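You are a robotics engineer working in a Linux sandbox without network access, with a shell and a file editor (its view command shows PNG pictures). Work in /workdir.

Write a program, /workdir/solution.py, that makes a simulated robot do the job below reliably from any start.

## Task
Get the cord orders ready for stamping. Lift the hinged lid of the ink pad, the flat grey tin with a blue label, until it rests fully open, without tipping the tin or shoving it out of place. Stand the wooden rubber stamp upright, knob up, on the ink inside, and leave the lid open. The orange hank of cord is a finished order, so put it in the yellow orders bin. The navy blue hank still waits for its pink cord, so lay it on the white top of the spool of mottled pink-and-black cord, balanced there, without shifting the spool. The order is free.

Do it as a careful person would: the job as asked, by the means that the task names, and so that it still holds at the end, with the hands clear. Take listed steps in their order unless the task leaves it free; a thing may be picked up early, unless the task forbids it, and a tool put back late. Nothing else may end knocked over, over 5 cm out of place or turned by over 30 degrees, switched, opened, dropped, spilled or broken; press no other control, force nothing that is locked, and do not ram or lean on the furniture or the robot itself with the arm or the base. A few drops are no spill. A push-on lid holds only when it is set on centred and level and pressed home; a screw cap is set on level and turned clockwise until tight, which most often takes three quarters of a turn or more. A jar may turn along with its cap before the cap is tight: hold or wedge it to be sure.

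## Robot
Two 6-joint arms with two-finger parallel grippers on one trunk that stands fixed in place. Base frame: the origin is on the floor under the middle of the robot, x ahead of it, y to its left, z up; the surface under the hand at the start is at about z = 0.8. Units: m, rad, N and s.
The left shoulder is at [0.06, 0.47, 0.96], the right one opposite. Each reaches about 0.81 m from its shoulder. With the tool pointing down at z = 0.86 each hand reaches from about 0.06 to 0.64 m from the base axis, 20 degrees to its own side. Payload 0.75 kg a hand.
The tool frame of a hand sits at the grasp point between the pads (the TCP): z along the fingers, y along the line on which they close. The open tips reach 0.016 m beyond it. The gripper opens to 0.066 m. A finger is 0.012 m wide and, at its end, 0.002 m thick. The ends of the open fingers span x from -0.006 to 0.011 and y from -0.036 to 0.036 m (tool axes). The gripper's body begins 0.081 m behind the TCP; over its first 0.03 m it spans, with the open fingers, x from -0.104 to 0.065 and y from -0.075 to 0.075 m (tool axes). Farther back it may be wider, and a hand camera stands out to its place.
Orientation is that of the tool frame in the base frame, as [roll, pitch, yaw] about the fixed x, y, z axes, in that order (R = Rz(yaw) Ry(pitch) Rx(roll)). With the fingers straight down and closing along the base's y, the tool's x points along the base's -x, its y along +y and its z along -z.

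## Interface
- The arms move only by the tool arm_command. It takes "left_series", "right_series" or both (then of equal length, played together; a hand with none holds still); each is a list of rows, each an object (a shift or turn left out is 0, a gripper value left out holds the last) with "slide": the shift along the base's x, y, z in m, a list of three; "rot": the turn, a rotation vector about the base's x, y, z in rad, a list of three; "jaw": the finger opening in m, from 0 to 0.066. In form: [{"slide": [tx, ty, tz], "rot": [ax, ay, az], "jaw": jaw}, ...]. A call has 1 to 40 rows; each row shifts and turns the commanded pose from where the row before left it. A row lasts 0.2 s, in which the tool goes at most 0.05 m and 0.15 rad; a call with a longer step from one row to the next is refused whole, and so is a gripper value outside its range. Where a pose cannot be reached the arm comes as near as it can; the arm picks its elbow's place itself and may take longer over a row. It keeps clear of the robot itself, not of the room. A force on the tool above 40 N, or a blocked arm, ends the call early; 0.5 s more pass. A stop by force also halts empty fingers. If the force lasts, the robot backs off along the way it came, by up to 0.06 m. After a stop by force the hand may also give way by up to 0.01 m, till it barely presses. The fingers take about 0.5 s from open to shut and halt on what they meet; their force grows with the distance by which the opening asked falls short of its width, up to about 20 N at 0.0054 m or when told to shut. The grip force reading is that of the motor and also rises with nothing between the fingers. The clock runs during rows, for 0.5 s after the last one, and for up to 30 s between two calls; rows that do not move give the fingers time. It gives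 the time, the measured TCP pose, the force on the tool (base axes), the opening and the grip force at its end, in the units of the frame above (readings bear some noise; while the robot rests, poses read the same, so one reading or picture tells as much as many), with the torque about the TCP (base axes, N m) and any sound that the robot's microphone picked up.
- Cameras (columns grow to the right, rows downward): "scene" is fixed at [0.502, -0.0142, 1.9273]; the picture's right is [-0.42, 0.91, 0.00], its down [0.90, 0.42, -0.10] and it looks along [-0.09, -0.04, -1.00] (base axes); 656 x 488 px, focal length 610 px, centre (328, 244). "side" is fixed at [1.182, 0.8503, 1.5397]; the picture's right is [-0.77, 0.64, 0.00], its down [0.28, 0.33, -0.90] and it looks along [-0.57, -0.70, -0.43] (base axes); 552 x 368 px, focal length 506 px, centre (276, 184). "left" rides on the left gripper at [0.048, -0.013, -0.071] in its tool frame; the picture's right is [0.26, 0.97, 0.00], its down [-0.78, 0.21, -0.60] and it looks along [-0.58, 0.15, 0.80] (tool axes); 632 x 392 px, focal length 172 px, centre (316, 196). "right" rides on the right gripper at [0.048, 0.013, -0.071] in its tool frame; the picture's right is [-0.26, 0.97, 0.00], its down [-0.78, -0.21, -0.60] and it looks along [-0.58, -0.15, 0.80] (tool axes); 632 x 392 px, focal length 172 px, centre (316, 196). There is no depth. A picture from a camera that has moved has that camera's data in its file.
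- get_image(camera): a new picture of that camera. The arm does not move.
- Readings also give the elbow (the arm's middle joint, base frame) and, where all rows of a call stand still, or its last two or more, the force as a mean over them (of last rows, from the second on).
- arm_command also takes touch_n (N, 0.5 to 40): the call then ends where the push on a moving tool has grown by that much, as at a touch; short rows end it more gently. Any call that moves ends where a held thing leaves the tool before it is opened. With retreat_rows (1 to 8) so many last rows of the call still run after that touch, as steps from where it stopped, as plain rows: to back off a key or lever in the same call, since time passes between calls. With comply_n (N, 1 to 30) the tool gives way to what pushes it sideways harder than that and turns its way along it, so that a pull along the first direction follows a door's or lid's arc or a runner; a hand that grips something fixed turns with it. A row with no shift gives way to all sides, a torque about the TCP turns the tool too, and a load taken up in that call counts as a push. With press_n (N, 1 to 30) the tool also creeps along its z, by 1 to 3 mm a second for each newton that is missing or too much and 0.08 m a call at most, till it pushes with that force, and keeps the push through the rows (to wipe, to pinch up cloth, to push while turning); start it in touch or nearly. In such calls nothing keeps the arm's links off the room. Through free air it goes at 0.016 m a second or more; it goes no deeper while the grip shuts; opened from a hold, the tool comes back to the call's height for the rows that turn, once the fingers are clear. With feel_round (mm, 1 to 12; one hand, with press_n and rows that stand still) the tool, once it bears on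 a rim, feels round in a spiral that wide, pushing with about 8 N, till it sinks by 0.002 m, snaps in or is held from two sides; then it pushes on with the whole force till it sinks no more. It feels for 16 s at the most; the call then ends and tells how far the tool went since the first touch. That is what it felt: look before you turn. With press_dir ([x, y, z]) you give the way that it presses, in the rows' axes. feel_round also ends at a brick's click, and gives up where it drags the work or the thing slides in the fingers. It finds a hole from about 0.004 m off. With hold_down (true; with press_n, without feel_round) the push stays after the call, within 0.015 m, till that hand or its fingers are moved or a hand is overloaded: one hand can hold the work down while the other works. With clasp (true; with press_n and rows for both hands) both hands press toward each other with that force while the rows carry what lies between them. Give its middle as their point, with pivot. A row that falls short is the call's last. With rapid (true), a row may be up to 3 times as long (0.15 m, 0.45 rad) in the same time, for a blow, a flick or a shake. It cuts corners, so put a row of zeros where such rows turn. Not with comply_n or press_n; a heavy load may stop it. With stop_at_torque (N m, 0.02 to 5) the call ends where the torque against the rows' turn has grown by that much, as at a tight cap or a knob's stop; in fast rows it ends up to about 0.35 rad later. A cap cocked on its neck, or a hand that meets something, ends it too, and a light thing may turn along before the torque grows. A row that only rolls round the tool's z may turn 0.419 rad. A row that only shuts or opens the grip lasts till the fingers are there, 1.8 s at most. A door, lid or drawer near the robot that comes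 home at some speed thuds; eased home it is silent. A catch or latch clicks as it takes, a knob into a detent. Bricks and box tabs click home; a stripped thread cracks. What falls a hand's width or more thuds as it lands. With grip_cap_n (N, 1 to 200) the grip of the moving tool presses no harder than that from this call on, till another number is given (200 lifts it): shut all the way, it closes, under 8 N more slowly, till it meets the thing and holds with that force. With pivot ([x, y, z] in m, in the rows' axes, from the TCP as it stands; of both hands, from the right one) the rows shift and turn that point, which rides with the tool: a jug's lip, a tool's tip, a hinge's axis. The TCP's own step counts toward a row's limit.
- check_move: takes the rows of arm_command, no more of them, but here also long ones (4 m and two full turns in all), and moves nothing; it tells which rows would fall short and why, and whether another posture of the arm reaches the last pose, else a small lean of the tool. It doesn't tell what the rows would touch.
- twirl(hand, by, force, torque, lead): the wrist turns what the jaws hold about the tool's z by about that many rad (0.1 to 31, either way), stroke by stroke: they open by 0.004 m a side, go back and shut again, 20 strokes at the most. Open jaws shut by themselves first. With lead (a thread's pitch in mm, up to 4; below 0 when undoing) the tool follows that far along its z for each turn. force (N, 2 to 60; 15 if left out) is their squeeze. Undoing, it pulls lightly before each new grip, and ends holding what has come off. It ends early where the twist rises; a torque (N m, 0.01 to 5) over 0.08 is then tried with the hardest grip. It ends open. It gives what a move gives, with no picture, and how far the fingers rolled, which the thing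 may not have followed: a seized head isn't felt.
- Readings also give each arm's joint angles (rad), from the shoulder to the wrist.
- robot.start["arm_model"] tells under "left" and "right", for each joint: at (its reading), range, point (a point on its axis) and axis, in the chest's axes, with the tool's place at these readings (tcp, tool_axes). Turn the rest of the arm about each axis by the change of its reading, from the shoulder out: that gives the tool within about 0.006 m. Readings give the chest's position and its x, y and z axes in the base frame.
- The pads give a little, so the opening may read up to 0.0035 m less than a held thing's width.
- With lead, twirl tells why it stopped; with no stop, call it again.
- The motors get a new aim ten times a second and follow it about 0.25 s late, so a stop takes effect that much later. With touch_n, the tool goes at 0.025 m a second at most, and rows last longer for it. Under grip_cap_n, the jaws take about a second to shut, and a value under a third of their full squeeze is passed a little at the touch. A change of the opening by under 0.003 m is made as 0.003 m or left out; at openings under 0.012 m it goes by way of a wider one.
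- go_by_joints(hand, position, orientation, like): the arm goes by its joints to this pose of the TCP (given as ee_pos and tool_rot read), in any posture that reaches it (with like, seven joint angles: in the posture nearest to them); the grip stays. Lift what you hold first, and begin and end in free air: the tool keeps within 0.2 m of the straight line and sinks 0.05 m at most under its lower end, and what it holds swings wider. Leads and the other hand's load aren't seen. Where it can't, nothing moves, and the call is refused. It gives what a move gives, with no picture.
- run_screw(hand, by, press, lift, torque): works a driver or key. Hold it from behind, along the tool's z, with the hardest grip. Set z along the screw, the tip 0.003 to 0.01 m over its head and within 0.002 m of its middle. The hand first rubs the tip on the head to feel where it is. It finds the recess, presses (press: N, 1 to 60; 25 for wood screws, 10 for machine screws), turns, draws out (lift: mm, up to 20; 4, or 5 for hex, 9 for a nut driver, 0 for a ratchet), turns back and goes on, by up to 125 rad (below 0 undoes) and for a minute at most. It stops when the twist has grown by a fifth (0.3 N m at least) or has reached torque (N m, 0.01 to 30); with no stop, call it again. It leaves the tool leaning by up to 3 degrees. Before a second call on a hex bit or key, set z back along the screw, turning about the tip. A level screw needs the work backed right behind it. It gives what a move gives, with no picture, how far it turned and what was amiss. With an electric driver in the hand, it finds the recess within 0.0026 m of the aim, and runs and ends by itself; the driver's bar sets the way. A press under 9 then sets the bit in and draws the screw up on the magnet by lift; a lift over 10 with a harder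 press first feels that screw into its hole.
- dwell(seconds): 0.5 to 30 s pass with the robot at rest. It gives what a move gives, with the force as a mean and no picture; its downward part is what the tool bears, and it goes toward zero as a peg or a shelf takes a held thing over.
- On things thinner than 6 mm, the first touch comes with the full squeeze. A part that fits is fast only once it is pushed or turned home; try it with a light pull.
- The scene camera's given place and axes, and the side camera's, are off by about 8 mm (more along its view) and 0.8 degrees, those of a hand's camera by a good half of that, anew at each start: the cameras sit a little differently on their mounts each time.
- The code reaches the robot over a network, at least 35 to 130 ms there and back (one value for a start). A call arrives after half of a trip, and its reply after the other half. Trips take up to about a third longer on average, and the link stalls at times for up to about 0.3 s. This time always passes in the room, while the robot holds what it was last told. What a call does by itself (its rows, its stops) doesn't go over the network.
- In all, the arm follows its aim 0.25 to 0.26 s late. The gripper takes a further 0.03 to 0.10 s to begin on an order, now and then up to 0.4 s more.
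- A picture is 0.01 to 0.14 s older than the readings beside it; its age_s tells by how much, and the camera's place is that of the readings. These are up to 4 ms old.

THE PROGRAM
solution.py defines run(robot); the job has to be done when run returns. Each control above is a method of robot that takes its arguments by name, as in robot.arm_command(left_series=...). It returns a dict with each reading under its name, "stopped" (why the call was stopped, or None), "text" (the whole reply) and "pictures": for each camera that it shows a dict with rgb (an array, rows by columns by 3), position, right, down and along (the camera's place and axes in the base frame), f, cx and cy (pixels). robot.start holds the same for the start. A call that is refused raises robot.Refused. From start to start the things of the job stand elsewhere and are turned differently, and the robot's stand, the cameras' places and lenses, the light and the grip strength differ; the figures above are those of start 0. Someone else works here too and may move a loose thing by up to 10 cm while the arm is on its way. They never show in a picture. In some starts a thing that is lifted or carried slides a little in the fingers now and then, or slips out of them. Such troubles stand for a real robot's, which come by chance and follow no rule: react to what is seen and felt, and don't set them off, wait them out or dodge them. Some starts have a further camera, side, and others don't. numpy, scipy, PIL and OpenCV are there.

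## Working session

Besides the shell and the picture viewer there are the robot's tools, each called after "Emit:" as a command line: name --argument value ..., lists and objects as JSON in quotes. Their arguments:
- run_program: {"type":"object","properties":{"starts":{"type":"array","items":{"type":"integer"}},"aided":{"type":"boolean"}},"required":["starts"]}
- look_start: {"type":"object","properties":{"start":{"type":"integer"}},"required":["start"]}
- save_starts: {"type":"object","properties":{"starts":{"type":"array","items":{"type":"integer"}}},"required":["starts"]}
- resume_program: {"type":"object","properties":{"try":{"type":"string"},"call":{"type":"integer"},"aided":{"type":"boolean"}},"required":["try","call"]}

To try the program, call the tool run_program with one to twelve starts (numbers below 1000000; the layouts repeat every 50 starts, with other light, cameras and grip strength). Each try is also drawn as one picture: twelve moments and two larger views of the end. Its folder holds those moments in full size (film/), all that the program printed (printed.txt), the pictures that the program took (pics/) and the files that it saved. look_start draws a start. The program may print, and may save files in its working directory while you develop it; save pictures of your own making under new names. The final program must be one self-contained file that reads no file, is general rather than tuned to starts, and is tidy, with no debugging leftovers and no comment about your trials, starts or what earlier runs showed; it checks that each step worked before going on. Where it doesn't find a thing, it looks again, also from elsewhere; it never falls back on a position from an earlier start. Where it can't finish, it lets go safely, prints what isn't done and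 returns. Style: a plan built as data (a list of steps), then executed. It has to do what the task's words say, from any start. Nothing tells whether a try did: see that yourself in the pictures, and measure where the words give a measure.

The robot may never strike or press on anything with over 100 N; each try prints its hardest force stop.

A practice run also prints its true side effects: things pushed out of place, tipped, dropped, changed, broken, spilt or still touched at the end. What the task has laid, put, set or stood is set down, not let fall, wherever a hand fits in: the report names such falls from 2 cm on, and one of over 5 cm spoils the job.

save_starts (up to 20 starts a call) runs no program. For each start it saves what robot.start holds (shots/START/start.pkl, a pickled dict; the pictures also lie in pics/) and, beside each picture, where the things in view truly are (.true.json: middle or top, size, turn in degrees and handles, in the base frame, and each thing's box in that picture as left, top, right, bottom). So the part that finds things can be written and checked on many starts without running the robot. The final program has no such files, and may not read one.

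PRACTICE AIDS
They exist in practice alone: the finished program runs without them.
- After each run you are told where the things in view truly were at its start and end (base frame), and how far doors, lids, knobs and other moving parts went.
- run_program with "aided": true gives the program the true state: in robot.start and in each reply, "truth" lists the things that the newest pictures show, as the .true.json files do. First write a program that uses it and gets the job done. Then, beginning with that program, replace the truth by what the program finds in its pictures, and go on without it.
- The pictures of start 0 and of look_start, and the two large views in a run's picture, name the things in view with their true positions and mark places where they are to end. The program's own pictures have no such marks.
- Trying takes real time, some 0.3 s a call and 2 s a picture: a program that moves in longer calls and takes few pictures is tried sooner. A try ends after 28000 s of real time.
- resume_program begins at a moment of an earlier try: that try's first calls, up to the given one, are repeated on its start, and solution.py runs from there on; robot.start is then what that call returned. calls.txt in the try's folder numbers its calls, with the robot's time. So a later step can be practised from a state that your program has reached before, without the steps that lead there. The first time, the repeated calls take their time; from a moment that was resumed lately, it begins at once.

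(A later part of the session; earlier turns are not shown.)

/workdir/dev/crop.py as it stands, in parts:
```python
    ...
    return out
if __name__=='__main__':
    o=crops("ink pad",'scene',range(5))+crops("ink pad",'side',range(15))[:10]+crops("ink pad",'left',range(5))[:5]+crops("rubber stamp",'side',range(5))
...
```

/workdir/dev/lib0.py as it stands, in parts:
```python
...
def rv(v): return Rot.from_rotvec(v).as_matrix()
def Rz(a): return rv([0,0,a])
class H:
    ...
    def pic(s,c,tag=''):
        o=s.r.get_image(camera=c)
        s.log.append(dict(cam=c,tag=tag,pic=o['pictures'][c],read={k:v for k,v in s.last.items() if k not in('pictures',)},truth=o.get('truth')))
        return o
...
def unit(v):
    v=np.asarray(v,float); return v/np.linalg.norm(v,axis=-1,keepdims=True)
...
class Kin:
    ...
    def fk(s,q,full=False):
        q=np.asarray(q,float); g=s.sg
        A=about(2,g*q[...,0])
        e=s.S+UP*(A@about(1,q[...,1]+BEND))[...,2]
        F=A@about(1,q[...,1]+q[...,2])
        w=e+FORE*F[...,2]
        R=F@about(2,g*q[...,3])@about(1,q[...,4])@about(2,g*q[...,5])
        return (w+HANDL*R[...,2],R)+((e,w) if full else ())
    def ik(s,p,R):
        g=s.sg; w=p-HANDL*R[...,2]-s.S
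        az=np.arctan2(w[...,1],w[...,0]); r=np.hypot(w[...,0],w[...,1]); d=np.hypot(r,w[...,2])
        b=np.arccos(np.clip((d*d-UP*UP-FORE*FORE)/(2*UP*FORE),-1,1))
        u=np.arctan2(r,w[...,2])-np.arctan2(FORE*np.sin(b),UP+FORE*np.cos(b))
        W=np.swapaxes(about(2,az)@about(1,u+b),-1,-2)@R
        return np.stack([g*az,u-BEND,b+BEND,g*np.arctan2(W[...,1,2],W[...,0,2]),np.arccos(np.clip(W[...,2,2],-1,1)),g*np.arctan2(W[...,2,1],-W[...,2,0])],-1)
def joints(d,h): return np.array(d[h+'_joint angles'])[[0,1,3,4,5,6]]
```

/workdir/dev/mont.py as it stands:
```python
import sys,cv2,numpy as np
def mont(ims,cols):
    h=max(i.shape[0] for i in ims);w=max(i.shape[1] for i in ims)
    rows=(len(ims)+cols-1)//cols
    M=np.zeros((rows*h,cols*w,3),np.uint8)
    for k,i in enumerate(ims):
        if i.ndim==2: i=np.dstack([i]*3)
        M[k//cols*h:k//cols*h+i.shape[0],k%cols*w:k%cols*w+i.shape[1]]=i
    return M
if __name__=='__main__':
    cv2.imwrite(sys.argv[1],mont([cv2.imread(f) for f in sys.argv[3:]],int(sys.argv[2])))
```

```bash
cd /workdir; cat > /tmp/t.py <<'E'
import sys; sys.path.insert(0,'dev')
from lib0 import *
for run,s in (('004_start1',1),('004_start4',4)):
    st=pickle.load(open(f'shots/{s}/start.pkl','rb'))
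    L=pickle.load(open(f'runs/{run}/log.pkl','rb')); J=pickle.load(open(f'runs/{run}/J.pkl','rb'))
    print([ (l['read']['right_ee_pos'],l['read']['right_contact_force']) for l in L[:9:4]])
    for l in L[:-1]:
        d=l['read'];a=l['cam'];k=Kin(st,a); p=np.array(d[a+'_ee_pos']);R=Rot.from_euler('xyz',d[a+'_tool_rot']).as_matrix()
        q=k.ik(p,R); j=[x for x in J if x[0]==a and np.allclose(x[2],q)][0]
        Jm=np.zeros((6,6))
        for i in range(6):
            e=np.zeros(6);e[i]=1e-5; p2,R2=k.fk(q+e); Jm[:3,i]=(p2-p)/1e-5; Jm[3:,i]=Rot.from_matrix(R2@R.T).as_rotvec()/1e-5
        tau=Jm.T@np.r_[d[a+'_contact_force'],d[a+'_wrist_torque']]
        pc,Rc=k.fk(j[1])
        print(a[0],np.round((j[2]-j[1])*1e3),np.round(tau,2),np.round((p-pc)*1e3),np.round(Rot.from_matrix(R@Rc.T).as_rotvec()*1e3))
E
python3 /tmp/t.py | sed 's/  */ /g'
```

```text
[([0.2507, -0.4215, 1.1033], [7.8, 3.4, 2.1]), ([0.249, -0.4219, 1.1039], [2.7, 1.4, 0.6]), ([0.2486, -0.422, 1.1044], [1.7, 0.6, 0.9])]
l [ 4. 31. 4. -11. 7. 4.] [ 1.07 -0.4 -6.08 -0.3 -4.39 0.02] [ -1. 3. -17.] [42. 5. -0.]
l [ 2. -14. 28. 0. -18. 8.] [0.61 2.85 6.7 0.07 5.07 0.05] [-2. 1. -1.] [-3. -2. 6.]
l [ 1. 27. 5. -7. -1. -1.] [-0.55 -0.68 -6.07 0.03 -4.37 -0.1 ] [ -0. 1. -15.] [28. 14. -3.]
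l [-4. 23. 13. 6. -8. 6.] [-0.56 -0.3 -5.55 0.09 -3.87 0.1 ] [ -0. 2. -15.] [21. 20. 12.]
l [-6. 2. 2. 19. 12. 6.] [ 0.6 3.43 6.27 -0.05 5.52 0. ] [-2. 2. -1.] [ 3. 24. 8.]
l [-1. 28. 1. -2. 3. -7.] [-0.52 -0.25 -5.69 0.15 -3.98 -0.09] [ -0. 1. -14.] [26. 18. -7.]
l [ -5. -16. 26. 13. -14. -2.] [-1.38 2.2 6.37 0.56 4.23 0.05] [-1. 3. -0.] [-7. 12. 0.]
l [ 4. 26. 7. -15. 6. 9.] [ 1.2 0.54 -4.45 -0.62 -2.85 0.04] [ -0. 3. -13.] [36. -4. 1.]
l [ 1. -19. 32. 4. -19. 0.] [-0.2 2.24 6.39 -0.01 4.15 0.03] [-3. 3. 0.] [-7. 1. -1.]
r [-14. -0. 38. 25. 3. -21.] [-0.27 -0.28 -5.92 0.52 -4.13 -0.05] [ -4. -9. -11.] [-15. 38. 0.]
r [ 0. -14. 41. -13. -1. 12.] [ 0.25 0.94 -4.43 -0.3 -2.7 0.08] [ -3. -11. -7.] [-23. 1. -4.]
r [ 8. -61. 97. -17. -43. 11.] [-0.43 2.7 6.44 0.21 4.35 0.05] [ -6. -10. 3.] [ 0. -18. 3.]
r [ -0. -76. 128. -4. -59. -3.] [0.4 3.59 7.06 0.02 5.26 0.03] [ -5. -10. 3.] [ 4. -7. 1.]
r [ 3. -8. 29. -27. -1. 17.] [-0.79 -0.04 -5.09 0.27 -3.08 -0.11] [-4. -8. -8.] [-32. 1. -2.]
r [-14. -49. 69. 28. -21. -11.] [-0.65 1.78 5.72 0.3 4. 0.07] [ -2. -12. 3.] [ 9. 25. -2.]
r [ -1. -76. 128. -1. -58. 3.] [-1.87 2.97 6.7 0.16 5.2 -0.04] [ -3. -11. 3.] [ 4. -4. 10.]
r [ 3. -6. 42. -21. -11. 4.] [-0.98 -0.02 -5.27 0.32 -3.86 -0.02] [ -4. -8. -12.] [-34. 2. 1.]
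r [ -7. -46. 52. 33. -8. -11.] [-2.71 0.95 5.24 0.74 3.84 0.08] [ -3. -11. 4.] [-3. 34. -1.]
[([0.2505, -0.4175, 1.103], [5.8, 2.6, 2.8]), ([0.2493, -0.4185, 1.1033], [1.6, 1.6, 0.6]), ([0.2491, -0.4186, 1.1035], [1.8, 0.4, 0.6])]
l [ 56. -137. 126. 12. 56. 21.] [ 1.25 0.83 -4.27 -0.4 -2.55 0.07] [-36. 30. 16.] [21. 14. -3.]
l [ 43. -220. 306. -26. -70. 46.] [-0.43 2.16 6.11 0.19 4.17 -0.03] [-39. 30. 26.] [ 20. -16. -9.]
l [ 44. -121. 122. 40. 56. 2.] [ 1.52 0.93 -4.65 -0.48 -3.13 0.05] [-35. 29. 12.] [32. 40. 4.]
l [ 50. -135. 171. -25. 13. 48.] [ 0.38 3.98 2.32 0.47 -0.32 -0.07] [-38. 30. 9.] [36. 6. -9.]
l [ 28. -209. 274. -30. -61. 19.] [ 0.74 1.69 6.02 -0.23 4.16 -0.08] [-38. 29. 25.] [ 24. -16. -2.]
l [ 38. -205. 275. -10. -55. 65.] [-2.12 2.04 5.92 0.4 4. 0.07] [-36. 31. 25.] [-4. -1. 2.]
l [ -6. -248. 344. 1. -98. -59.] [ 0.32 -1.81 -0.48 0.25 0.27 0.03] [-36. 28. 29.] [ -7. -17. 17.]
l [ 12. -163. 255. 18. -44. 15.] [-1.15 1.3 -2.43 -0.25 -2.56 0.07] [-37. 29. 6.] [26. 47. 7.]
l [ -3. -134. 174. 9. 26. -9.] [-1.63 0.06 -5.13 0.43 -3.53 -0.02] [-38. 29. 10.] [ 29. 51. -15.]
r [ -53. -123. 154. -5. 20. -48.] [-0.75 0.12 -4.21 0.42 -2.52 -0.1 ] [-21. -45. 2.] [-32. 12. -2.]
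r [ -45. -165. 206. 60. -20. -75.] [-0.59 1.11 5.34 -0.24 2.84 0.1 ] [-21. -49. 11.] [ 2. 28. 1.]
r [ -27. -193. 297. -8. -88. -49.] [ 0.85 1.99 5.53 -0.38 3.45 -0.06] [-22. -46. 8.] [-19. -7. 3.]
r [ -26. -246. 411. -16. -143. -64.] [ 1.59 3.16 7.07 -0.32 4.64 -0.06] [-22. -46. 9.] [-22. -5. 4.]
r [ -36. -270. 480. 7. -192. -46.] [-0.4 2.93 4.75 -0.29 2.69 0.04] [-19. -49. 3.] [ -7. 14. -10.]
r [ -40. -187. 351. 8. -113. -83.] [-1.37 -1.49 -6.43 0.24 -4.71 -0.04] [-20. -46. -7.] [-22. 22. 6.]
r [ -36. -259. 436. 20. -154. -27.] [-0.2 3.22 6.87 -0.02 4.58 0.04] [-17. -49. 9.] [-7. 27. -8.]
r [ 0. -160. 286. 12. -68. 45.] [ 2.45 -0.13 -5.39 -0.72 -4.19 0. ] [-18. -46. -6.] [-36. 38. 4.]
r [ 14. -246. 424. -19. -124. 104.] [-2.77 1.3 5.38 0.68 4.02 -0.07] [-19. -47. 9.] [-20. -11. 10.]
```

```bash
cd /workdir; cat > dev/vis0.py <<'E'
import cv2
from scipy import ndimage as ndi
from scipy.optimize import least_squares
class Cam:
    def __init__(s,pic):
        s.rgb=pic['rgb'].astype(np.float32); s.p=np.array(pic['position'],float)
        U,_,V=np.linalg.svd(np.array([pic['right'],pic['down'],pic['along']],float).T); s.R=U@V
        s.f=pic['f']; s.c=np.array([pic['cx'],pic['cy']])-0.5
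    def proj(s,X):
        Y=(np.asarray(X)-s.p)@s.R; return s.c+s.f*Y[...,:2]/Y[...,2:]
    def ray(s,uv):
        uv=np.asarray(uv,float); return np.concatenate([(uv-s.c)/s.f,np.ones(uv.shape[:-1]+(1,))],-1)@s.R.T
    def hit(s,uv,z):
        d=s.ray(uv); return s.p+d*((z-s.p[2])/d[...,2:])
def samp(im,uv): return ndi.map_coordinates(im,[uv[...,1],uv[...,0]],order=1,mode='nearest')
def label_quad(cam,near):
    b=cam.rgb[...,2]-cam.rgb[...,0]; m=(b>55)&(cam.rgb[...,2]>1.35*cam.rgb[...,1])
    lab,n=ndi.label(ndi.binary_fill_holes(m)); best=None
    for i in range(1,n+1):
        v,u=np.nonzero(lab==i)
        if len(u)<100: continue
        P=cam.hit(np.c_[u,v],0.819); d=np.linalg.norm(P.mean(0)[:2]-near[:2])
        if best is None or d<best[0]: best=(d,P)
    box=cv2.boxPoints(cv2.minAreaRect((best[1][:,:2]*1000).astype(np.float32)))/1000
    Q=cam.proj(np.c_[box,np.full(4,0.819)])
    for w in (5,2.5,2):
        L=[]
        for i in range(4):
            a,c=Q[i],Q[(i+1)%4]; t=unit(c-a); nn=np.array([t[1],-t[0]]); nn*=np.sign(nn@(a-Q.mean(0)))
            P=a+np.linspace(.1,.9,25)[:,None]*(c-a); o=np.arange(-w,w+.01,.25)
            pr=samp(b,P[:,None]+o[None,:,None]*nn); g=np.maximum(-np.diff(pr,axis=1),0)**2
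            off=(g*(o[1:]+o[:-1])/2).sum(1)/(g.sum(1)+1e-9); E=P+off[:,None]*nn
            vx,vy,x0,y0=cv2.fitLine(E.astype(np.float32),cv2.DIST_HUBER,0.3,.001,.001).ravel(); L.append(np.array([vy,-vx,vx*y0-vy*x0]))
        Q=np.array([np.cross(L[i-1],L[i]) for i in range(4)]); Q=Q[:,:2]/Q[:,2:]
    return Q
E
cat dev/lib0.py dev/vis0.py > dev/lib1.py; cat > /tmp/t.py <<'E'
import sys; sys.path.insert(0,'dev')
from lib1 import *
import json
from mont import mont
def tinframe(s):
    T=json.load(open(f'shots/{s}/pics/000_scene.true.json'))['things']; t=[x for x in T if x['name']=='ink pad'][0]
    return np.array(t['centre'][:2]+[0.8]),Rz(np.radians(t['yaw']))
out=[]
for run,s in (('003_start0',0),('004_start1',1),('004_start4',4)):
    o,Rt=tinframe(s); st=pickle.load(open(f'shots/{s}/start.pkl','rb'))
    for l in pickle.load(open(f'runs/{run}/log.pkl','rb')):
        if l['cam'] not in('left','right'): continue
        cam=Cam(l['pic']); Q=label_quad(cam,o); a=l['cam']
        P=(cam.hit(Q,0.819)-o)@Rt; sg=np.sign(P[:,:2]-P[:,:2].mean(0))
        def res(x,free=False):
            X=np.c_[sg*[0.035,x[6]]+[0,-0.002],np.full(4,0.0195)]@Rt.T+o
            c=Cam.__new__(Cam); c.__dict__.update(cam.__dict__); c.p=cam.p+x[:3]; c.R=rv(x[3:6])@cam.R
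            return (c.proj(X)-Q).ravel()
        r=least_squares(res,[0]*6+[0.016]); x=r.x
        p=np.array(l['read'][a+'_ee_pos']); dt=cam.p+x[:3]+rv(x[3:6])@(p-cam.p)-p
        R=Rot.from_euler('xyz',l['read'][a+'_tool_rot']).as_matrix()
        print(s,a[0],'dcam',np.round(x[:3]*1e3,1),'dtcp',np.round(dt*1e3,1),'rot',np.round(np.degrees(x[3:6]),1),'intool',np.round(np.degrees(x[3:6])@R,1),'hw %.2f rms %.2f'%(x[6]*1e3,np.abs(r.fun).max()),np.round(joints(l['read'],a),1))
        if s==0 and len(out)<10:
            c=Cam(l['pic']); c.p=cam.p+x[:3]; c.R=rv(x[3:6])@cam.R
            g=np.mgrid[-70:70:.25,-70:70:.25][::-1].transpose(1,2,0)/1000*[1,-1]
            uv=c.proj(np.dstack([g,np.full(g.shape[:2],0.0195)])@Rt.T+o).astype(np.float32)
            im=cv2.remap(l['pic']['rgb'],uv[...,0],uv[...,1],cv2.INTER_CUBIC)[...,::-1]; im=(255*(im/255.)**.6).astype(np.uint8).copy()
            for k in range(0,560,40):
                for j in range(0,560,40): im[k,j]=(0,255,0); im[k,j+1]=(0,255,0); im[k+1,j]=(0,255,0)
            out.append(im)
cv2.imwrite('/tmp/m.png',mont([out[i] for i in(1,5,8)],3))
E
python3 /tmp/t.py | sed 's/  */ /g'
```

```text
0 l dcam [ -0.5 -1.5 -10.2] dtcp [ 3.6 -0.9 -7.2] rot [ 1.4 -3.1 -1.4] intool [-1.5 -3.1 1.3] hw 15.05 rms 0.01 [ 0.9 0.4 1.4 -0. 1.4 0.9]
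0 l dcam [ 0.7 -0.8 -8.8] dtcp [ 4.3 -0.9 -6.3] rot [ 1.2 -2.7 -1.7] intool [-1.2 -2.7 1.7] hw 15.06 rms 0.03 [ 0.9 0.5 1.4 -0. 1.2 0.9]
0 l dcam [-0.2 -1.4 -9.1] dtcp [ 3.7 -1.3 -6.4] rot [ 1.4 -2.8 -2. ] intool [-1.4 -2.8 2. ] hw 15.02 rms 0.00 [ 0.9 0.5 1.5 -0. 1.1 0.9]
0 l dcam [-0.3 -1.1 -9.5] dtcp [ 3.8 -1.3 -6.6] rot [ 1.3 -3. -2. ] intool [-1.3 -3. 2. ] hw 14.97 rms 0.04 [0.9 0.5 1.5 0. 1.1 0.9]
0 l dcam [16.2 64.1 2.1] dtcp [ 9.2 24.6 1.3] rot [-29.4 5.3 -2.4] intool [29.4 5.3 2.4] hw 18.93 rms 0.79 [0.9 0.5 1.5 0. 1.1 0.9]
0 l dcam [-0.4 1.4 -8.2] dtcp [ 3.8 5.1 -6.1] rot [ 2.8 -2.2 -1.8] intool [ 2.2 -2.8 1.8] hw 15.07 rms 0.02 [ 1. 0.5 1.4 -0. 1.2 2.5]
0 l dcam [-0.3 5. -8. ] dtcp [ 2.4 7.8 -3.7] rot [ 3.3 -2.3 -0.7] intool [ 2.3 -3.3 -0.6] hw 15.36 rms 0.02 [ 1.1 1.2 0.3 -0.3 2.1 2.6]
0 l dcam [ -1.2 -1. -10.3] dtcp [ 3.2 -0.7 -7.6] rot [ 1.3 -3.1 -1.7] intool [-1.4 -3.1 1.5] hw 15.02 rms 0.02 [0.9 0.5 1.4 0. 1.3 0.9]
0 l dcam [-3.1 -3.5 -6.1] dtcp [-2.1 -1.9 -6.9] rot [ 1.4 -1.5 -1.4] intool [-1.6 1.4 1.3] hw 15.06 rms 0.01 [ 0.9 0.5 1.4 -0. 1.4 -0.6]
1 l dcam [ 2.4 6.9 -1.3] dtcp [6.3 6.6 1.4] rot [ 0.5 -3. -1.1] intool [ 2. -2.2 1.2] hw 15.23 rms 0.11 [ 1.2 0.5 1.3 -0.3 1.2 2.1]
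1 l dcam [ 6. -1.6 -6. ] dtcp [ 8.5 0.8 -4.1] rot [ 1.8 -2.1 0.1] intool [-2.1 -1.7 -0.1] hw 15.23 rms 0.02 [1. 0.7 0.9 0. 1.6 0.8]
1 l dcam [ 3. 1.1 -7.8] dtcp [ 6.3 3.2 -5.9] rot [ 1.9 -2.4 -0.7] intool [-1.9 -2.4 0.8] hw 15.18 rms 0.14 [0.9 0.5 1.3 0.2 1.3 0.9]
1 l dcam [ 8.4 -0.2 -4. ] dtcp [ 9.7 1.2 -3.2] rot [ 1.7 -1.2 -0.7] intool [-1.8 -0.7 0.9] hw 15.15 rms 0.01 [1. 0.4 1.4 0.1 1.2 0.8]
1 l dcam [ 1.1 -8.9 -3.2] dtcp [ 2.7 -5.6 -5.2] rot [ 2.5 -1. 0.4] intool [-0.7 2.5 -0.7] hw 15.37 rms 0.03 [ 1. 0.8 0.6 0.1 1.8 -0.7]
1 l dcam [ 3.3 0.5 -7.6] dtcp [ 5.7 2.4 -6.2] rot [ 2. -1.9 -0.9] intool [-2. -1.7 1.2] hw 15.16 rms 0.05 [0.9 0.4 1.4 0.2 1.2 0.8]
1 l dcam [ 3.6 -4.3 -2.3] dtcp [ 6.4 -3.4 1. ] rot [ 1.4 -3.1 -0.4] intool [-2.9 -1.9 0.5] hw 15.24 rms 0.04 [ 1.2 0.5 1.2 -0.3 1.4 0.7]
1 l dcam [1.8 0.1 0.4] dtcp [ 4.7 -0.2 4.9] rot [ 1.4 -3.1 -1.1] intool [ 1.2 -2.7 2. ] hw 15.21 rms 0.02 [ 1.3 0.3 1.7 -0.7 1. 2.2]
1 l dcam [ 4.2 -2.9 -4.2] dtcp [ 7.1 -1.5 -2.2] rot [ 1.7 -2.6 -0.5] intool [-2.8 -1.3 0.7] hw 15.25 rms 0.00 [ 1.1 0.5 1.2 -0.1 1.4 0.5]
1 r dcam [ 1.7 0.1 -14.2] dtcp [ 1.7 -1.2 -15.2] rot [-0.5 0.8 -1. ] intool [-0. 0.6 1.3] hw 15.04 rms 0.04 [ 0.9 0.4 1.4 0.3 1.1 -0. ]
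1 r dcam [-11.6 4.5 -17.7] dtcp [ -8.3 3.5 -13.2] rot [ 0.6 -3.9 -1.2] intool [-1.7 -3.7 0.1] hw 15.77 rms 0.17 [ 1.2 0.2 1.8 -0.4 0.7 1.8]
1 r dcam [ -3.9 2.5 -12.2] dtcp [ -2.5 1.5 -10.5] rot [ 0. -2.1 -1.3] intool [-1. -1.9 1.3] hw 15.26 rms 0.01 [ 1.2 0.6 1. -0.1 1.5 1.7]
1 r dcam [ -5.4 4. -12.6] dtcp [ -3.8 1.5 -10.7] rot [-1. -1.9 -1.7] intool [ 0.5 -2.1 1.6] hw 15.26 rms 0.03 [1. 0.7 0.8 0. 1.6 1.3]
1 r dcam [-12.6 13.7 -6.7] dtcp [-9.3 9.1 -5.1] rot [-2.7 -2.6 -1.9] intool [-0.7 -4.1 0.5] hw 15.55 rms 0.02 [0.9 0.3 1.7 0.4 0.8 1.5]
1 r dcam [ -7.2 -1.9 -14.7] dtcp [ -2.6 -3.5 -12.2] rot [-0.2 -3.2 -1.7] intool [ 3.2 -0.8 1.4] hw 15.50 rms 0.13 [ 1.2 0.5 1.1 -0.2 1.4 0. ]
1 r dcam [ -6. -2.4 -13.4] dtcp [ -3.9 -2.8 -10.8] rot [ 0.8 -2.7 -1.1] intool [-0.9 -2.5 1.5] hw 15.34 rms 0.00 [ 1.2 0.7 0.8 -0.2 1.6 1.3]
1 r dcam [-5.7 8.2 -9.8] dtcp [-4.6 5.4 -9. ] rot [-1.7 -1. -1.4] intool [ 0.2 -2.1 1.2] hw 15.26 rms 0.02 [0.9 0.5 1.4 0.3 1.2 1.5]
1 r dcam [ 5.2 -2.6 -5.9] dtcp [ 6.8 -3.1 -4.7] rot [ 0.2 -1.1 -0.8] intool [1. 0.3 0.9] hw 14.79 rms 0.18 [ 1.5 0.5 1.2 -0.6 1.4 0. ]
4 l dcam [-26.2 1.3 -25.2] dtcp [-23. 2.5 -15.4] rot [-3. -6. 1.8] intool [-1.7 -6.6 -1.5] hw 18.46 rms 0.10 [ 1.2 0.1 1.9 -0.7 0.8 1.1]
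4 l dcam [-8.9 -6.3 -0.2] dtcp [-8. -7. -0.5] rot [-0.9 -2.1 1.7] intool [ 2.1 0. -2. ] hw 15.24 rms 0.03 [ 1. 0.5 1.1 -0.2 1.5 2.3]
4 l dcam [-4.8 0.2 1.7] dtcp [-3.1 -0.5 3.9] rot [-1.6 -0.8 0.9] intool [-1.2 -0.5 -1.5] hw 15.46 rms 0.10 [ 1.2 0.3 1.7 -0.6 0.9 -0.3]
4 l dcam [-12.6 -3.6 -0.6] dtcp [-11.7 -2.8 0.9] rot [-1.1 -1.6 1.5] intool [ 0.9 -1.5 -1.6] hw 15.42 rms 0.14 [ 1.1 0.3 1.6 -0.4 1. 1.6]
4 l dcam [-17.6 -2. -1.1] dtcp [-13.4 -3.2 -1.3] rot [-1. -3.8 2. ] intool [ 4.3 -0.4 -1.1] hw 15.50 rms 0.03 [0.9 0.5 1.2 0.1 1.3 2.1]
4 l dcam [ 0.7 -12.3 5.6] dtcp [-1.5 -9. 4.5] rot [0.8 1.3 2.2] intool [-1.9 0.9 -1.7] hw 14.39 rms 0.06 [ 1.2 0.5 1.1 -0.4 1.3 1.5]
4 l dcam [-7.6 -1.6 -0.2] dtcp [-5.6 0.7 -0.2] rot [ 1.1 -1. 2. ] intool [-0.1 -2. -1.5] hw 15.50 rms 0.04 [0.6 0.6 1.1 0.6 1.5 0.7]
4 l dcam [-4.2 -0.8 -1. ] dtcp [-0.7 0.7 -0.2] rot [ 0.1 -1.5 2.3] intool [-1.6 -0.8 -2.1] hw 15.49 rms 0.01 [ 0.9 0.5 1.1 0.1 1.4 -0.2]
4 l dcam [ 2. 1.3 -4.3] dtcp [ 4.5 1.2 -4. ] rot [-0.2 -0.1 1.8] intool [-1. -0.1 -1.5] hw 14.98 rms 0.11 [ 0.7 0.4 1.5 0.5 1. -1.3]
4 r dcam [ -2.9 3.7 -14.6] dtcp [ -3.4 5.6 -14.5] rot [ 0.9 0.4 -3.4] intool [-1.5 0.7 3.1] hw 15.27 rms 0.02 [0.6 0.1 1.9 0.6 0.8 1.9]
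4 r dcam [-1.8 20. 5.6] dtcp [ 2.1 15.7 4.4] rot [-0.9 0.4 -4.2] intool [2. 1. 3.7] hw 15.93 rms 0.05 [ 0.9 0.2 1.7 0.1 0.8 -0.3]
4 r dcam [ -5.1 0.6 -10. ] dtcp [ -5.8 2.5 -10.5] rot [ 0.5 -0.9 -3.8] intool [-1.7 0.7 3.4] hw 15.33 rms 0.09 [0.8 0.5 1.3 0.2 1.3 2.3]
4 r dcam [-39.1 13.4 -5.5] dtcp [-27.9 10.4 -7.1] rot [ -3.3 -10.2 -3.8] intool [-11. -2.2 2.3] hw 15.46 rms 0.14 [0.8 0.6 1.1 0.2 1.5 2.4]
4 r dcam [-0.3 14.3 -7. ] dtcp [ 1. 8.6 -5.6] rot [-1.9 -1.4 -4.3] intool [ 1.7 -1.8 4.2] hw 15.53 rms 0.01 [0.8 0.6 1. 0.1 1.5 0.8]
4 r dcam [ 2.5 4.9 -14.8] dtcp [ 2.7 3.2 -14.6] rot [ 0.5 -0.2 -3.9] intool [-1.2 -1.1 3.6] hw 15.17 rms 0.07 [0.7 0.6 1.1 0.3 1.4 0.8]
4 r dcam [-0.4 15.3 -7.2] dtcp [ 3.3 14.1 -7.2] rot [-0.1 -0.3 -3.9] intool [0.5 0.3 3.8] hw 15.58 rms 0.18 [ 0.9 0.6 1. 0. 1.5 -0.7]
4 r dcam [-3.6 15.2 -7.6] dtcp [-0.2 14.3 -4.1] rot [ 2.4 -1.8 -2.8] intool [ 1.4 -0.4 3.8] hw 15.25 rms 0.13 [ 1.3 0.5 1.3 -0.7 1.3 0. ]
4 r dcam [ 2.5 -3.1 -0.9] dtcp [ 0.8 -1.5 -4.7] rot [ 3.9 -0.7 -2. ] intool [-0.6 1.8 4. ] hw 14.98 rms 0.31 [ 1.3 0.6 1.1 -0.7 1.5 2.6]
```

View /tmp/m.png

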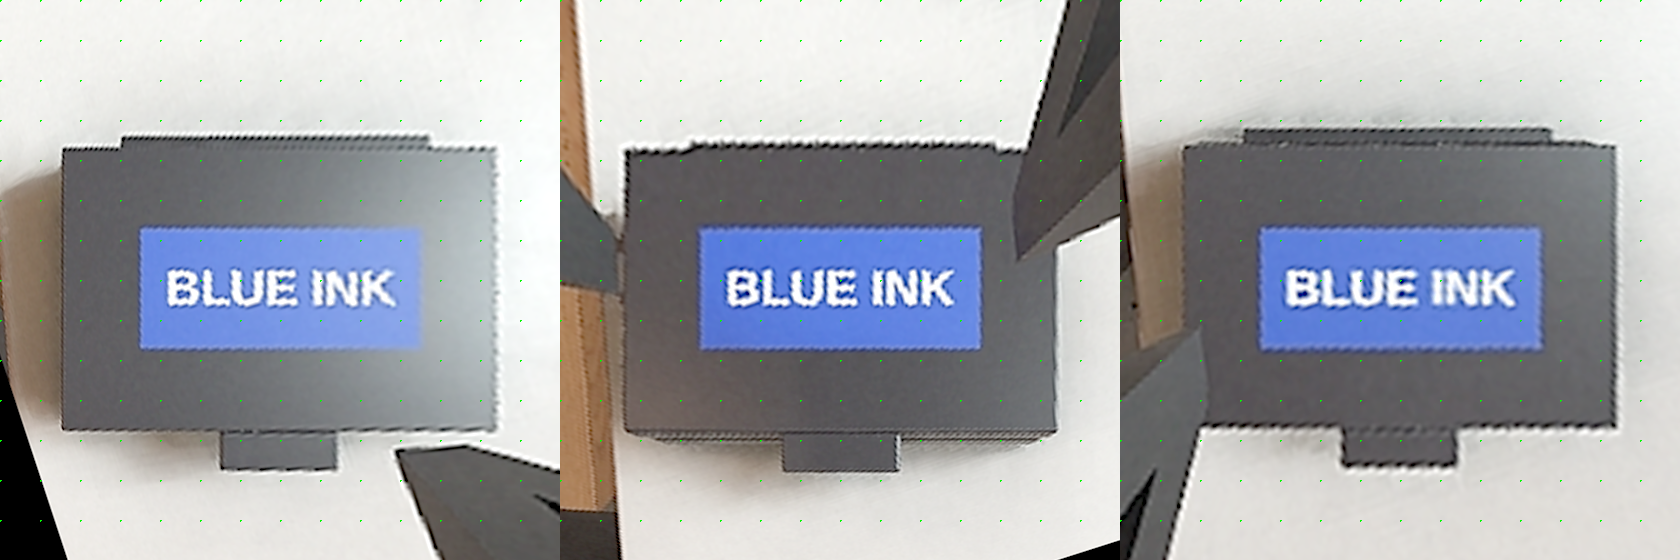

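```bash
cd /workdir; cat > /tmp/t.py <<'E'
import sys; sys.path.insert(0,'dev')
from lib1 import *
from mont import mont
o=[]
for f in ('runs/003_start0/pics/003_left.png','runs/003_start0/pics/050_left.png','shots/3/pics/000_right.png'):
    im=cv2.imread(f)[125:255,215:435]; im=cv2.resize(im,None,fx=4,fy=4,interpolation=cv2.INTER_CUBIC); o.append((255*(im/255.)**.5).astype(np.uint8))
im=cv2.imread('runs/003_start0/pics/050_left.png'); o.append(cv2.resize((255*(im/255.)**.45).astype(np.uint8),(880,520)))
cv2.imwrite('/tmp/m.png',mont(o,2))
A={}
for s in range(35):
    st=pickle.load(open(f'shots/{s}/start.pkl','rb'))
    for a in('left','right'):
        c=Cam(st['pictures'][a]); R=Rot.from_euler('xyz',st[a+'_tool_rot']).as_matrix()
        A.setdefault(a,[]).append(np.r_[(c.p-st[a+'_ee_pos'])@R,(R.T@c.R).T.ravel(),c.f])
for a in A: print(a,np.mean(A[a],0),np.std(A[a],0))
E
python3 /tmp/t.py
```

```text
left [  0.0479  -0.013   -0.0709   0.256    0.9667  -0.0002  -0.7757   0.2053  -0.5968  -0.5769   0.1529   0.8024 172.1   ] [0.0009 0.001  0.0003 0.0011 0.0003 0.0008 0.0007 0.0011 0.0009 0.0009 0.0009 0.0007 0.    ]
right [  0.0482   0.0129  -0.0703  -0.256    0.9667  -0.0004  -0.7757  -0.2056  -0.5967  -0.5769  -0.1525   0.8024 172.1   ] [0.0007 0.0006 0.0003 0.0009 0.0002 0.001  0.0007 0.0011 0.0009 0.0009 0.0008 0.0007 0.    ]
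```

View /tmp/m.png

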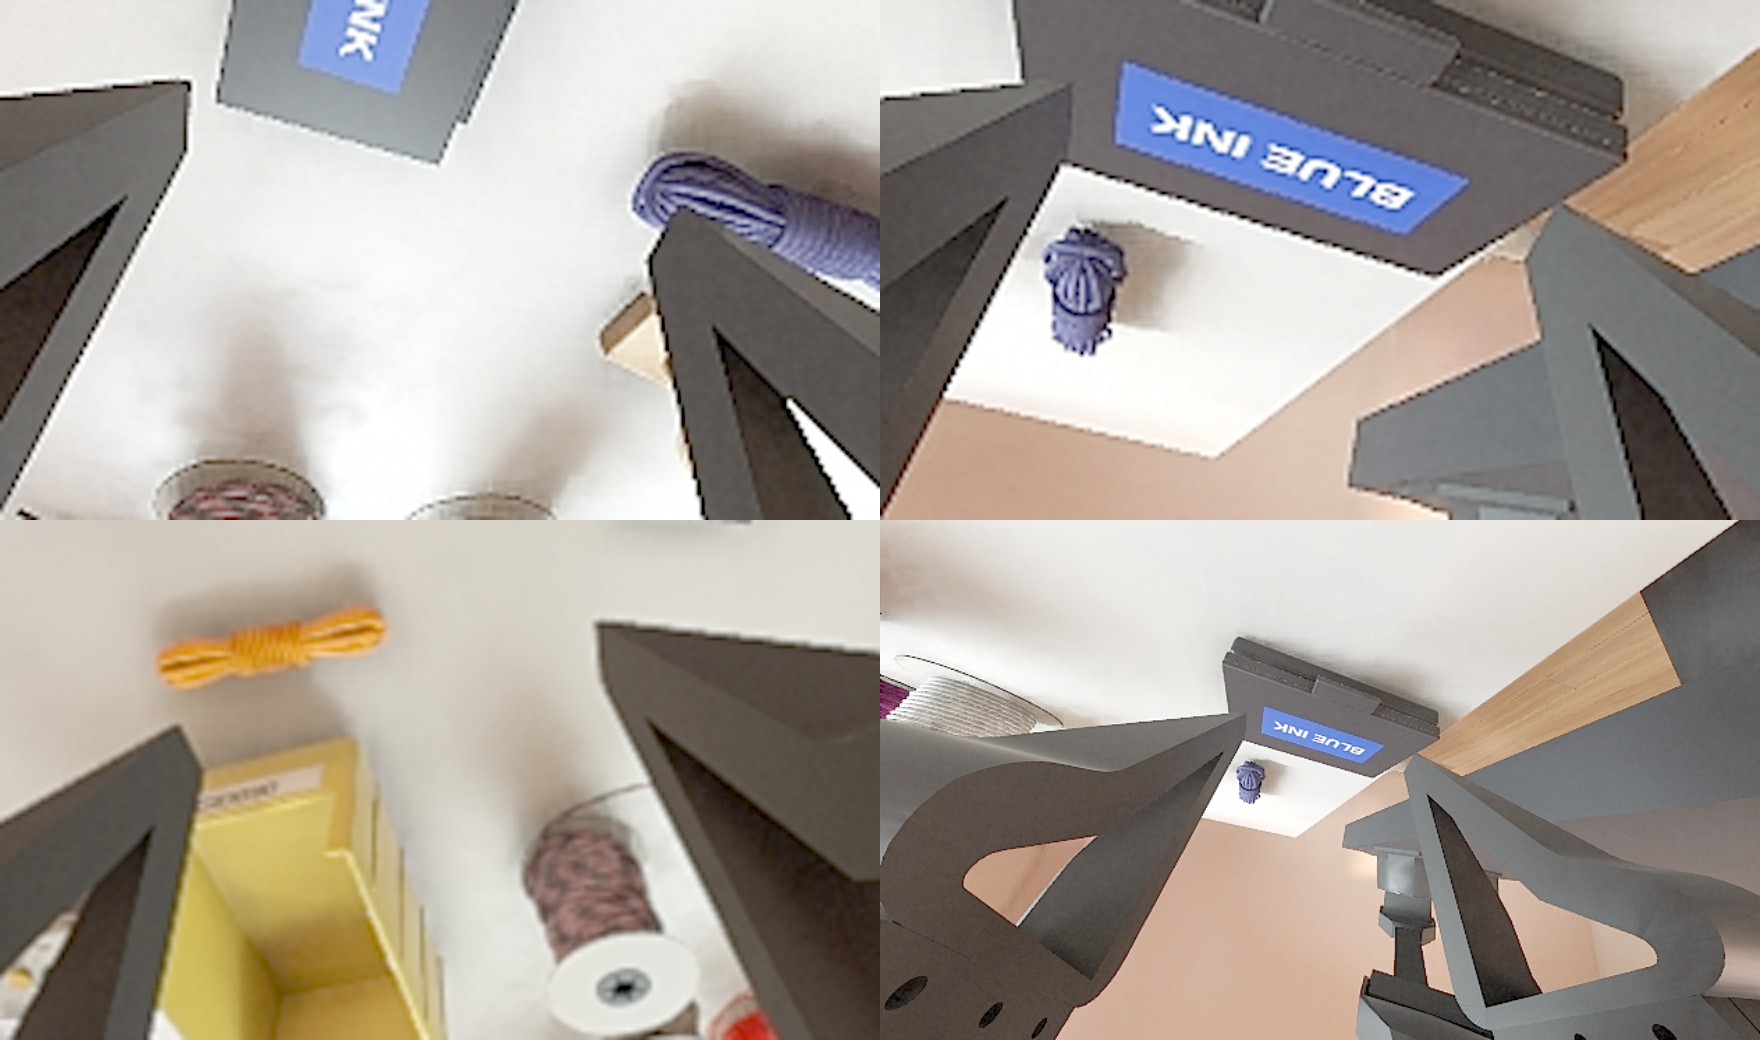

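```bash
cd /workdir; cat > dev/finger.py <<'E'
import sys; sys.path.insert(0,'dev')
from lib1 import *
def mount(a):
    g=1 if a=='left' else -1
    M=np.array([[0.256*g,0.9667,0],[-0.7757,0.2055*g,-0.5968],[-0.5769,0.1527*g,0.8024]]).T
    U,_,V=np.linalg.svd(M); return np.array([0.048,-0.013*g,-0.071]),U@V
def pr(a,t,X):
    p,R=mount(a); Y=(X-p-t[:3])@(rv(t[3:])@R if len(t)>3 else R); return np.array([315.5,195.5])+172.1*Y[...,:2]/Y[...,2:]
p,R=mount('left')
for uv,y in (((262,144.7),-.033),((261,162),-.033),((384.5,176.5),.033),((376.7,190),.033),((215,252),-.033),((390,254),.033)):
    d=R@np.r_[(np.array(uv)-[315.5,195.5])/172.1,1]; print(p+d*(y-p[1])/d[1], p+d*(0.016-p[2])/d[2])
def contour(a,t,m,jaw):
    UV=[];N=[]
    for g in(-1,1):
        h=jaw/2
        A=np.array([m[0],g*h,m[2]]);B=np.array([m[1],g*h,m[2]]);C=np.array([m[3],g*h,-0.02]);A2=np.array([m[0],g*(h+m[4]),m[2]]);D=np.array([m[5],g*(h+m[6]),-0.01])
        cen=pr(a,t,(A+C+D)/3)
        for P,Q,n,lo,hi in((A,B,8,.25,.75),(B,C,14,.1,1),(A2,D,14,.1,1)):
            u=pr(a,t,P+np.linspace(lo,hi,n)[:,None]*(Q-P)); d=unit(u[-1]-u[0]); nn=np.array([d[1],-d[0]]); nn*=np.sign(nn@(u[0]-cen))
            UV.append(u);N.append(np.tile(nn,(n,1)))
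    return np.vstack(UV),np.vstack(N)
def edges(im,uv,n,w):
    o=np.arange(-w-1,w+1.01,.5); p=samp(im,uv[:,None]+o[None,:,None]*n[:,None]); g=p[:,2:]-p[:,:-2]; oo=o[1:-1]
    k=np.clip(g.argmax(1),1,len(oo)-2); i=np.arange(len(k)); a,b,c=g[i,k-1],g[i,k],g[i,k+1]
    return uv+n*(oo[k]+np.clip(.25*(a-c)/np.minimum(a-2*b+c,-1e-6),-.5,.5))[:,None],b
if __name__=='__main__':
    D=[]
    for s in range(35):
        st=pickle.load(open(f'shots/{s}/start.pkl','rb'))
        for a in('left','right'): D.append([a,ndi.gaussian_filter(st['pictures'][a]['rgb'].astype(np.float32).max(2),.7),0.066,np.zeros(6),s])
    m=np.array([0.009,-0.003,0.016,-0.011,0.002,0.013,0.016])
    for d in D:
        a,im=d[:2]; im=np.minimum(im,120); best=None
        G=np.mgrid[-9:9.1:1.5,-9:9.1:1.5,-9:9.1:3].reshape(3,-1).T/1000
        uv0,n=contour(a,np.zeros(3),m,d[2]); Jm=np.stack([(contour(a,e*1e-3,m,d[2])[0]-uv0)*1e3 for e in np.eye(3)])
        U=uv0+np.einsum('gk,knd->gnd',G,Jm); sc=(samp(im,U+2.5*n)-samp(im,U-2.5*n)).sum(1); d[3][:3]=G[sc.argmax()]
    for w in(5,3,2,1.5):
        E=[]
        for d in D:
            uv,n=contour(d[0],d[3],m,d[2]); e,g=edges(d[1],uv,n,w); E.append((e,n,np.clip(g/15,0,1)))
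        def one(d,e,t,m): return np.r_[((contour(d[0],t,m,d[2])[0]-e[0])*e[1]).sum(1)*e[2]/.3,t[:3]/.003,t[3:]/.005]
        for it in range(3):
            H=np.eye(7)/0.02**2;b=np.zeros(7);S=[]
            for d,e in zip(D,E):
                r=one(d,e,d[3],m); W=1/np.sqrt(1+r**2/2); W[-6:]=1
                Jt=np.stack([(one(d,e,d[3]+x*1e-5,m)-r)*1e5 for x in np.eye(6)],1)*W[:,None]; Jm=np.stack([(one(d,e,d[3],m+x*1e-5)-r)*1e5 for x in np.eye(7)],1)*W[:,None]; r=r*W
                P=np.linalg.pinv(Jt); Q=Jm-Jt@(P@Jm); H+=Q.T@Q; b+=Q.T@r; S.append((P,Jm,r))
            H[4,4]+=1e12
            dm=-np.linalg.solve(H,b); m=m+dm
            for d,(P,Jm,r) in zip(D,S): d[3]=d[3]-P@(r+Jm@dm)
        print(w,m*1e3,np.median([np.median(np.abs(one(d,e,d[3],m)))*.3 for d,e in zip(D,E)]))
    T=np.array([d[3] for d in D])*1e3; print(T[::2].mean(0),T[1::2].mean(0),T.std(0)); print(np.round(T[:10],1))
    print(np.round([np.median(np.abs(one(d,e,d[3],m)))*.3 for d,e in zip(D,E)],2))
E
python3 dev/finger.py
```

```text
[ 0.007  -0.033   0.0229] [ 0.01   -0.0315  0.016 ]
[-0.0044 -0.033   0.024 ] [-0.     -0.0313  0.016 ]
[0.0135 0.033  0.0062] [0.0091 0.0389 0.016 ]
[0.0047 0.033  0.0061] [-0.0008  0.0389  0.016 ]
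[-0.009  -0.033  -0.0358] [-0.0927 -0.0624  0.016 ]
[-0.0044  0.033  -0.028 ] [-0.0579  0.08    0.016 ]
5 [ 7.8931 -1.6138 18.7964 -9.0588  1.9998 15.6866  8.3574] 0.1628711993285571
3 [ 7.7013 -1.8888 17.7039 -8.5817  1.9995 15.3871  7.3306] 0.15706690898894965
2 [ 7.6593 -1.9438 16.8686 -8.3826  1.9992 15.2127  6.9026] 0.14329780057262503
1.5 [ 7.6473 -1.9508 16.7333 -8.3748  1.9988 15.1682  6.8874] 0.14110858844021185
[-0.0317  2.4757 -0.0493 18.7433 -0.1284  0.5199] [  0.03    -1.9327   0.1394 -20.8742  -0.0512  -4.5411] [ 2.6555  3.1667  3.7505 20.6858  6.1717  6.6502]
[[ -2.9  -1.    4.9  18.1  -9.2  -0.9]
 [  1.3  -1.9  -0.8 -19.9  -2.   -4.5]
 [ -5.6   2.3   0.3  20.6  -9.9   0.1]
 [  4.3  -3.7   5.3 -25.5  12.9   2. ]
 [  0.4   2.2   5.2  27.4   2.3   8.8]
 [  1.5  -4.6  -2.3 -10.1  -1.2  -7.1]
 [ -0.8   3.    3.2  23.3  -3.8   8.7]
 [  3.9   0.6  -9.2 -20.8   4.7  -3.5]
 [  2.9   4.1  -5.8  11.9   5.7  -4.4]
 [  0.    0.8  -1.2 -14.1  -8.7   0.7]]
[0.27 0.11 0.19 0.14 0.12 0.12 0.14 0.18 0.21 0.09 0.15 0.14 0.14 0.1  0.09 0.18 0.13 0.2  0.11 0.15 0.27 0.14 0.11 0.12 0.12 0.16 0.12 0.14 0.16 0.14 0.16
 0.12 0.13 0.19 0.23 0.19 0.16 0.16 0.16 0.19 0.15 0.15 0.09 0.14 0.1  0.16 0.17 0.18 0.12 0.14 0.12 0.16 0.12 0.11 0.13 0.19 0.14 0.11 0.14 0.16 0.11 0.12
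 0.12 0.14 0.09 0.22 0.12 0.12 0.17 0.19]
```

```bash
cd /workdir; python3 - <<'E'
s=open('dev/finger.py').read()
s=s.replace("h=jaw/2\n","h=jaw/2+m[7]\n").replace("C=np.array([m[3],g*h,-0.02])","C=np.array([m[3],g*(h+m[8]),-0.02])")
s=s.replace("m=np.array([0.009,-0.003,0.016,-0.011,0.002,0.013,0.016])","m=np.array([0.0077,-0.002,0.0165,-0.0084,0.002,0.015,0.007,0,0])").replace("np.eye(7)","np.eye(9)").replace("np.zeros(7)","np.zeros(9)").replace("H[4,4]+=1e12","H[4,4]+=1e6")
open('dev/finger.py','w').write(s)
E
python3 dev/finger.py | tail -n +7
```

```text
5 [11.0352  2.3678  8.9433 -8.0169  2.4807 15.006  10.2297 -2.7408  2.8317] 0.1116792881198568
3 [14.0012  6.0126  2.31   -1.7909  2.2475 16.6159  7.23   -5.1664  2.0941] 0.10180836759619112
2 [14.0014  6.0218  2.2844 -1.8036  2.2756 16.5838  7.3511 -5.1757  2.109 ] 0.09183321109863049
1.5 [14.2673  6.3494  1.6821 -1.26    2.2659 16.72    7.0984 -5.3951  2.0536] 0.09232122504426793
[-0.0067  2.5776 -0.124  -0.6404  0.1614 -2.7139] [ 0.0062 -1.9894  0.1154 -0.4506 -0.2564  0.1644] [2.7094 3.0909 3.5344 3.739  3.022  5.2265]
[[-2.5  0.1  3.7  3.4 -7.8 -1.1]
 [ 1.4 -1.7 -0.9  1.1 -5.   0.5]
 [-5.7  2.2 -0.7  0.9  4.1 -4.8]
 [ 4.6 -3.2  4.7 -3.8  1.   8.8]
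 [ 0.6  1.8  4.3  3.4 -1.2  2. ]
 [ 1.6 -4.3 -2.4  6.3 -3.7 -2.5]
 [-0.7  2.5  2.3 -0.1 -3.1  2.4]
 [ 3.4  0.1 -8.1 -3.5  4.9 -0.8]
 [ 3.   4.4 -5.3 -0.8  1.7 -5.3]
 [-4.2 -3.8  7.4  5.9 -0.   2.9]]
[0.12 0.08 0.11 0.12 0.08 0.11 0.07 0.09 0.11 0.09 0.07 0.08 0.08 0.07 0.08 0.11 0.07 0.08 0.13 0.07 0.13 0.1  0.08 0.09 0.15 0.1  0.09 0.12 0.1  0.07 0.13
 0.12 0.08 0.05 0.12 0.09 0.08 0.09 0.09 0.1  0.12 0.09 0.06 0.09 0.11 0.12 0.13 0.14 0.1  0.09 0.07 0.1  0.08 0.09 0.08 0.1  0.07 0.09 0.07 0.06 0.11 0.09
 0.09 0.07 0.14 0.14 0.09 0.1  0.09 0.09]
```

```bash
cd /workdir; sed -i 's/H\[4,4\]+=1e6/H[4,4]+=1e6;H[2,2]+=1e14/; s/0.0077,-0.002,0.0165,-0.0084,0.002,0.015,0.007,0,0/0.0077,-0.002,0.016,-0.0084,0.002,0.015,0.007,0,0.002/' dev/finger.py; python3 dev/finger.py | tail -n +7 | head -9
```

```text
5 [  7.9187  -1.5027  16.     -13.4458   2.5936  13.8884  11.5462  -0.1747   3.3018] 0.11026262671317966
3 [  7.8518  -1.6206  16.     -14.0893   2.6052  13.4425  12.8041  -0.1152   3.3348] 0.10613824930486021
2 [  7.8189  -1.6343  16.     -14.1273   2.65    13.3534  13.059   -0.1021   3.3353] 0.09720532577146093
1.5 [  7.8369  -1.6416  16.     -14.1169   2.5763  13.372   12.988   -0.0998   3.3286] 0.09477735769623569
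[ 0.0079  0.6957  0.2084  0.3043  0.0914 -2.2111] [-0.0076  0.1172  0.4979 -0.5913 -0.1106  0.317 ] [3.1989 2.4999 4.2134 4.3036 3.5528 4.8172]
[[ -2.7  -2.1   4.8   5.9 -11.   -0.1]
 [  1.7   0.6  -0.7   2.4  -5.9   1.9]
 [ -6.7  -0.1  -0.4  -0.2   2.   -6.1]
 [  5.5  -1.2   6.   -3.3   0.5   9.9]
```

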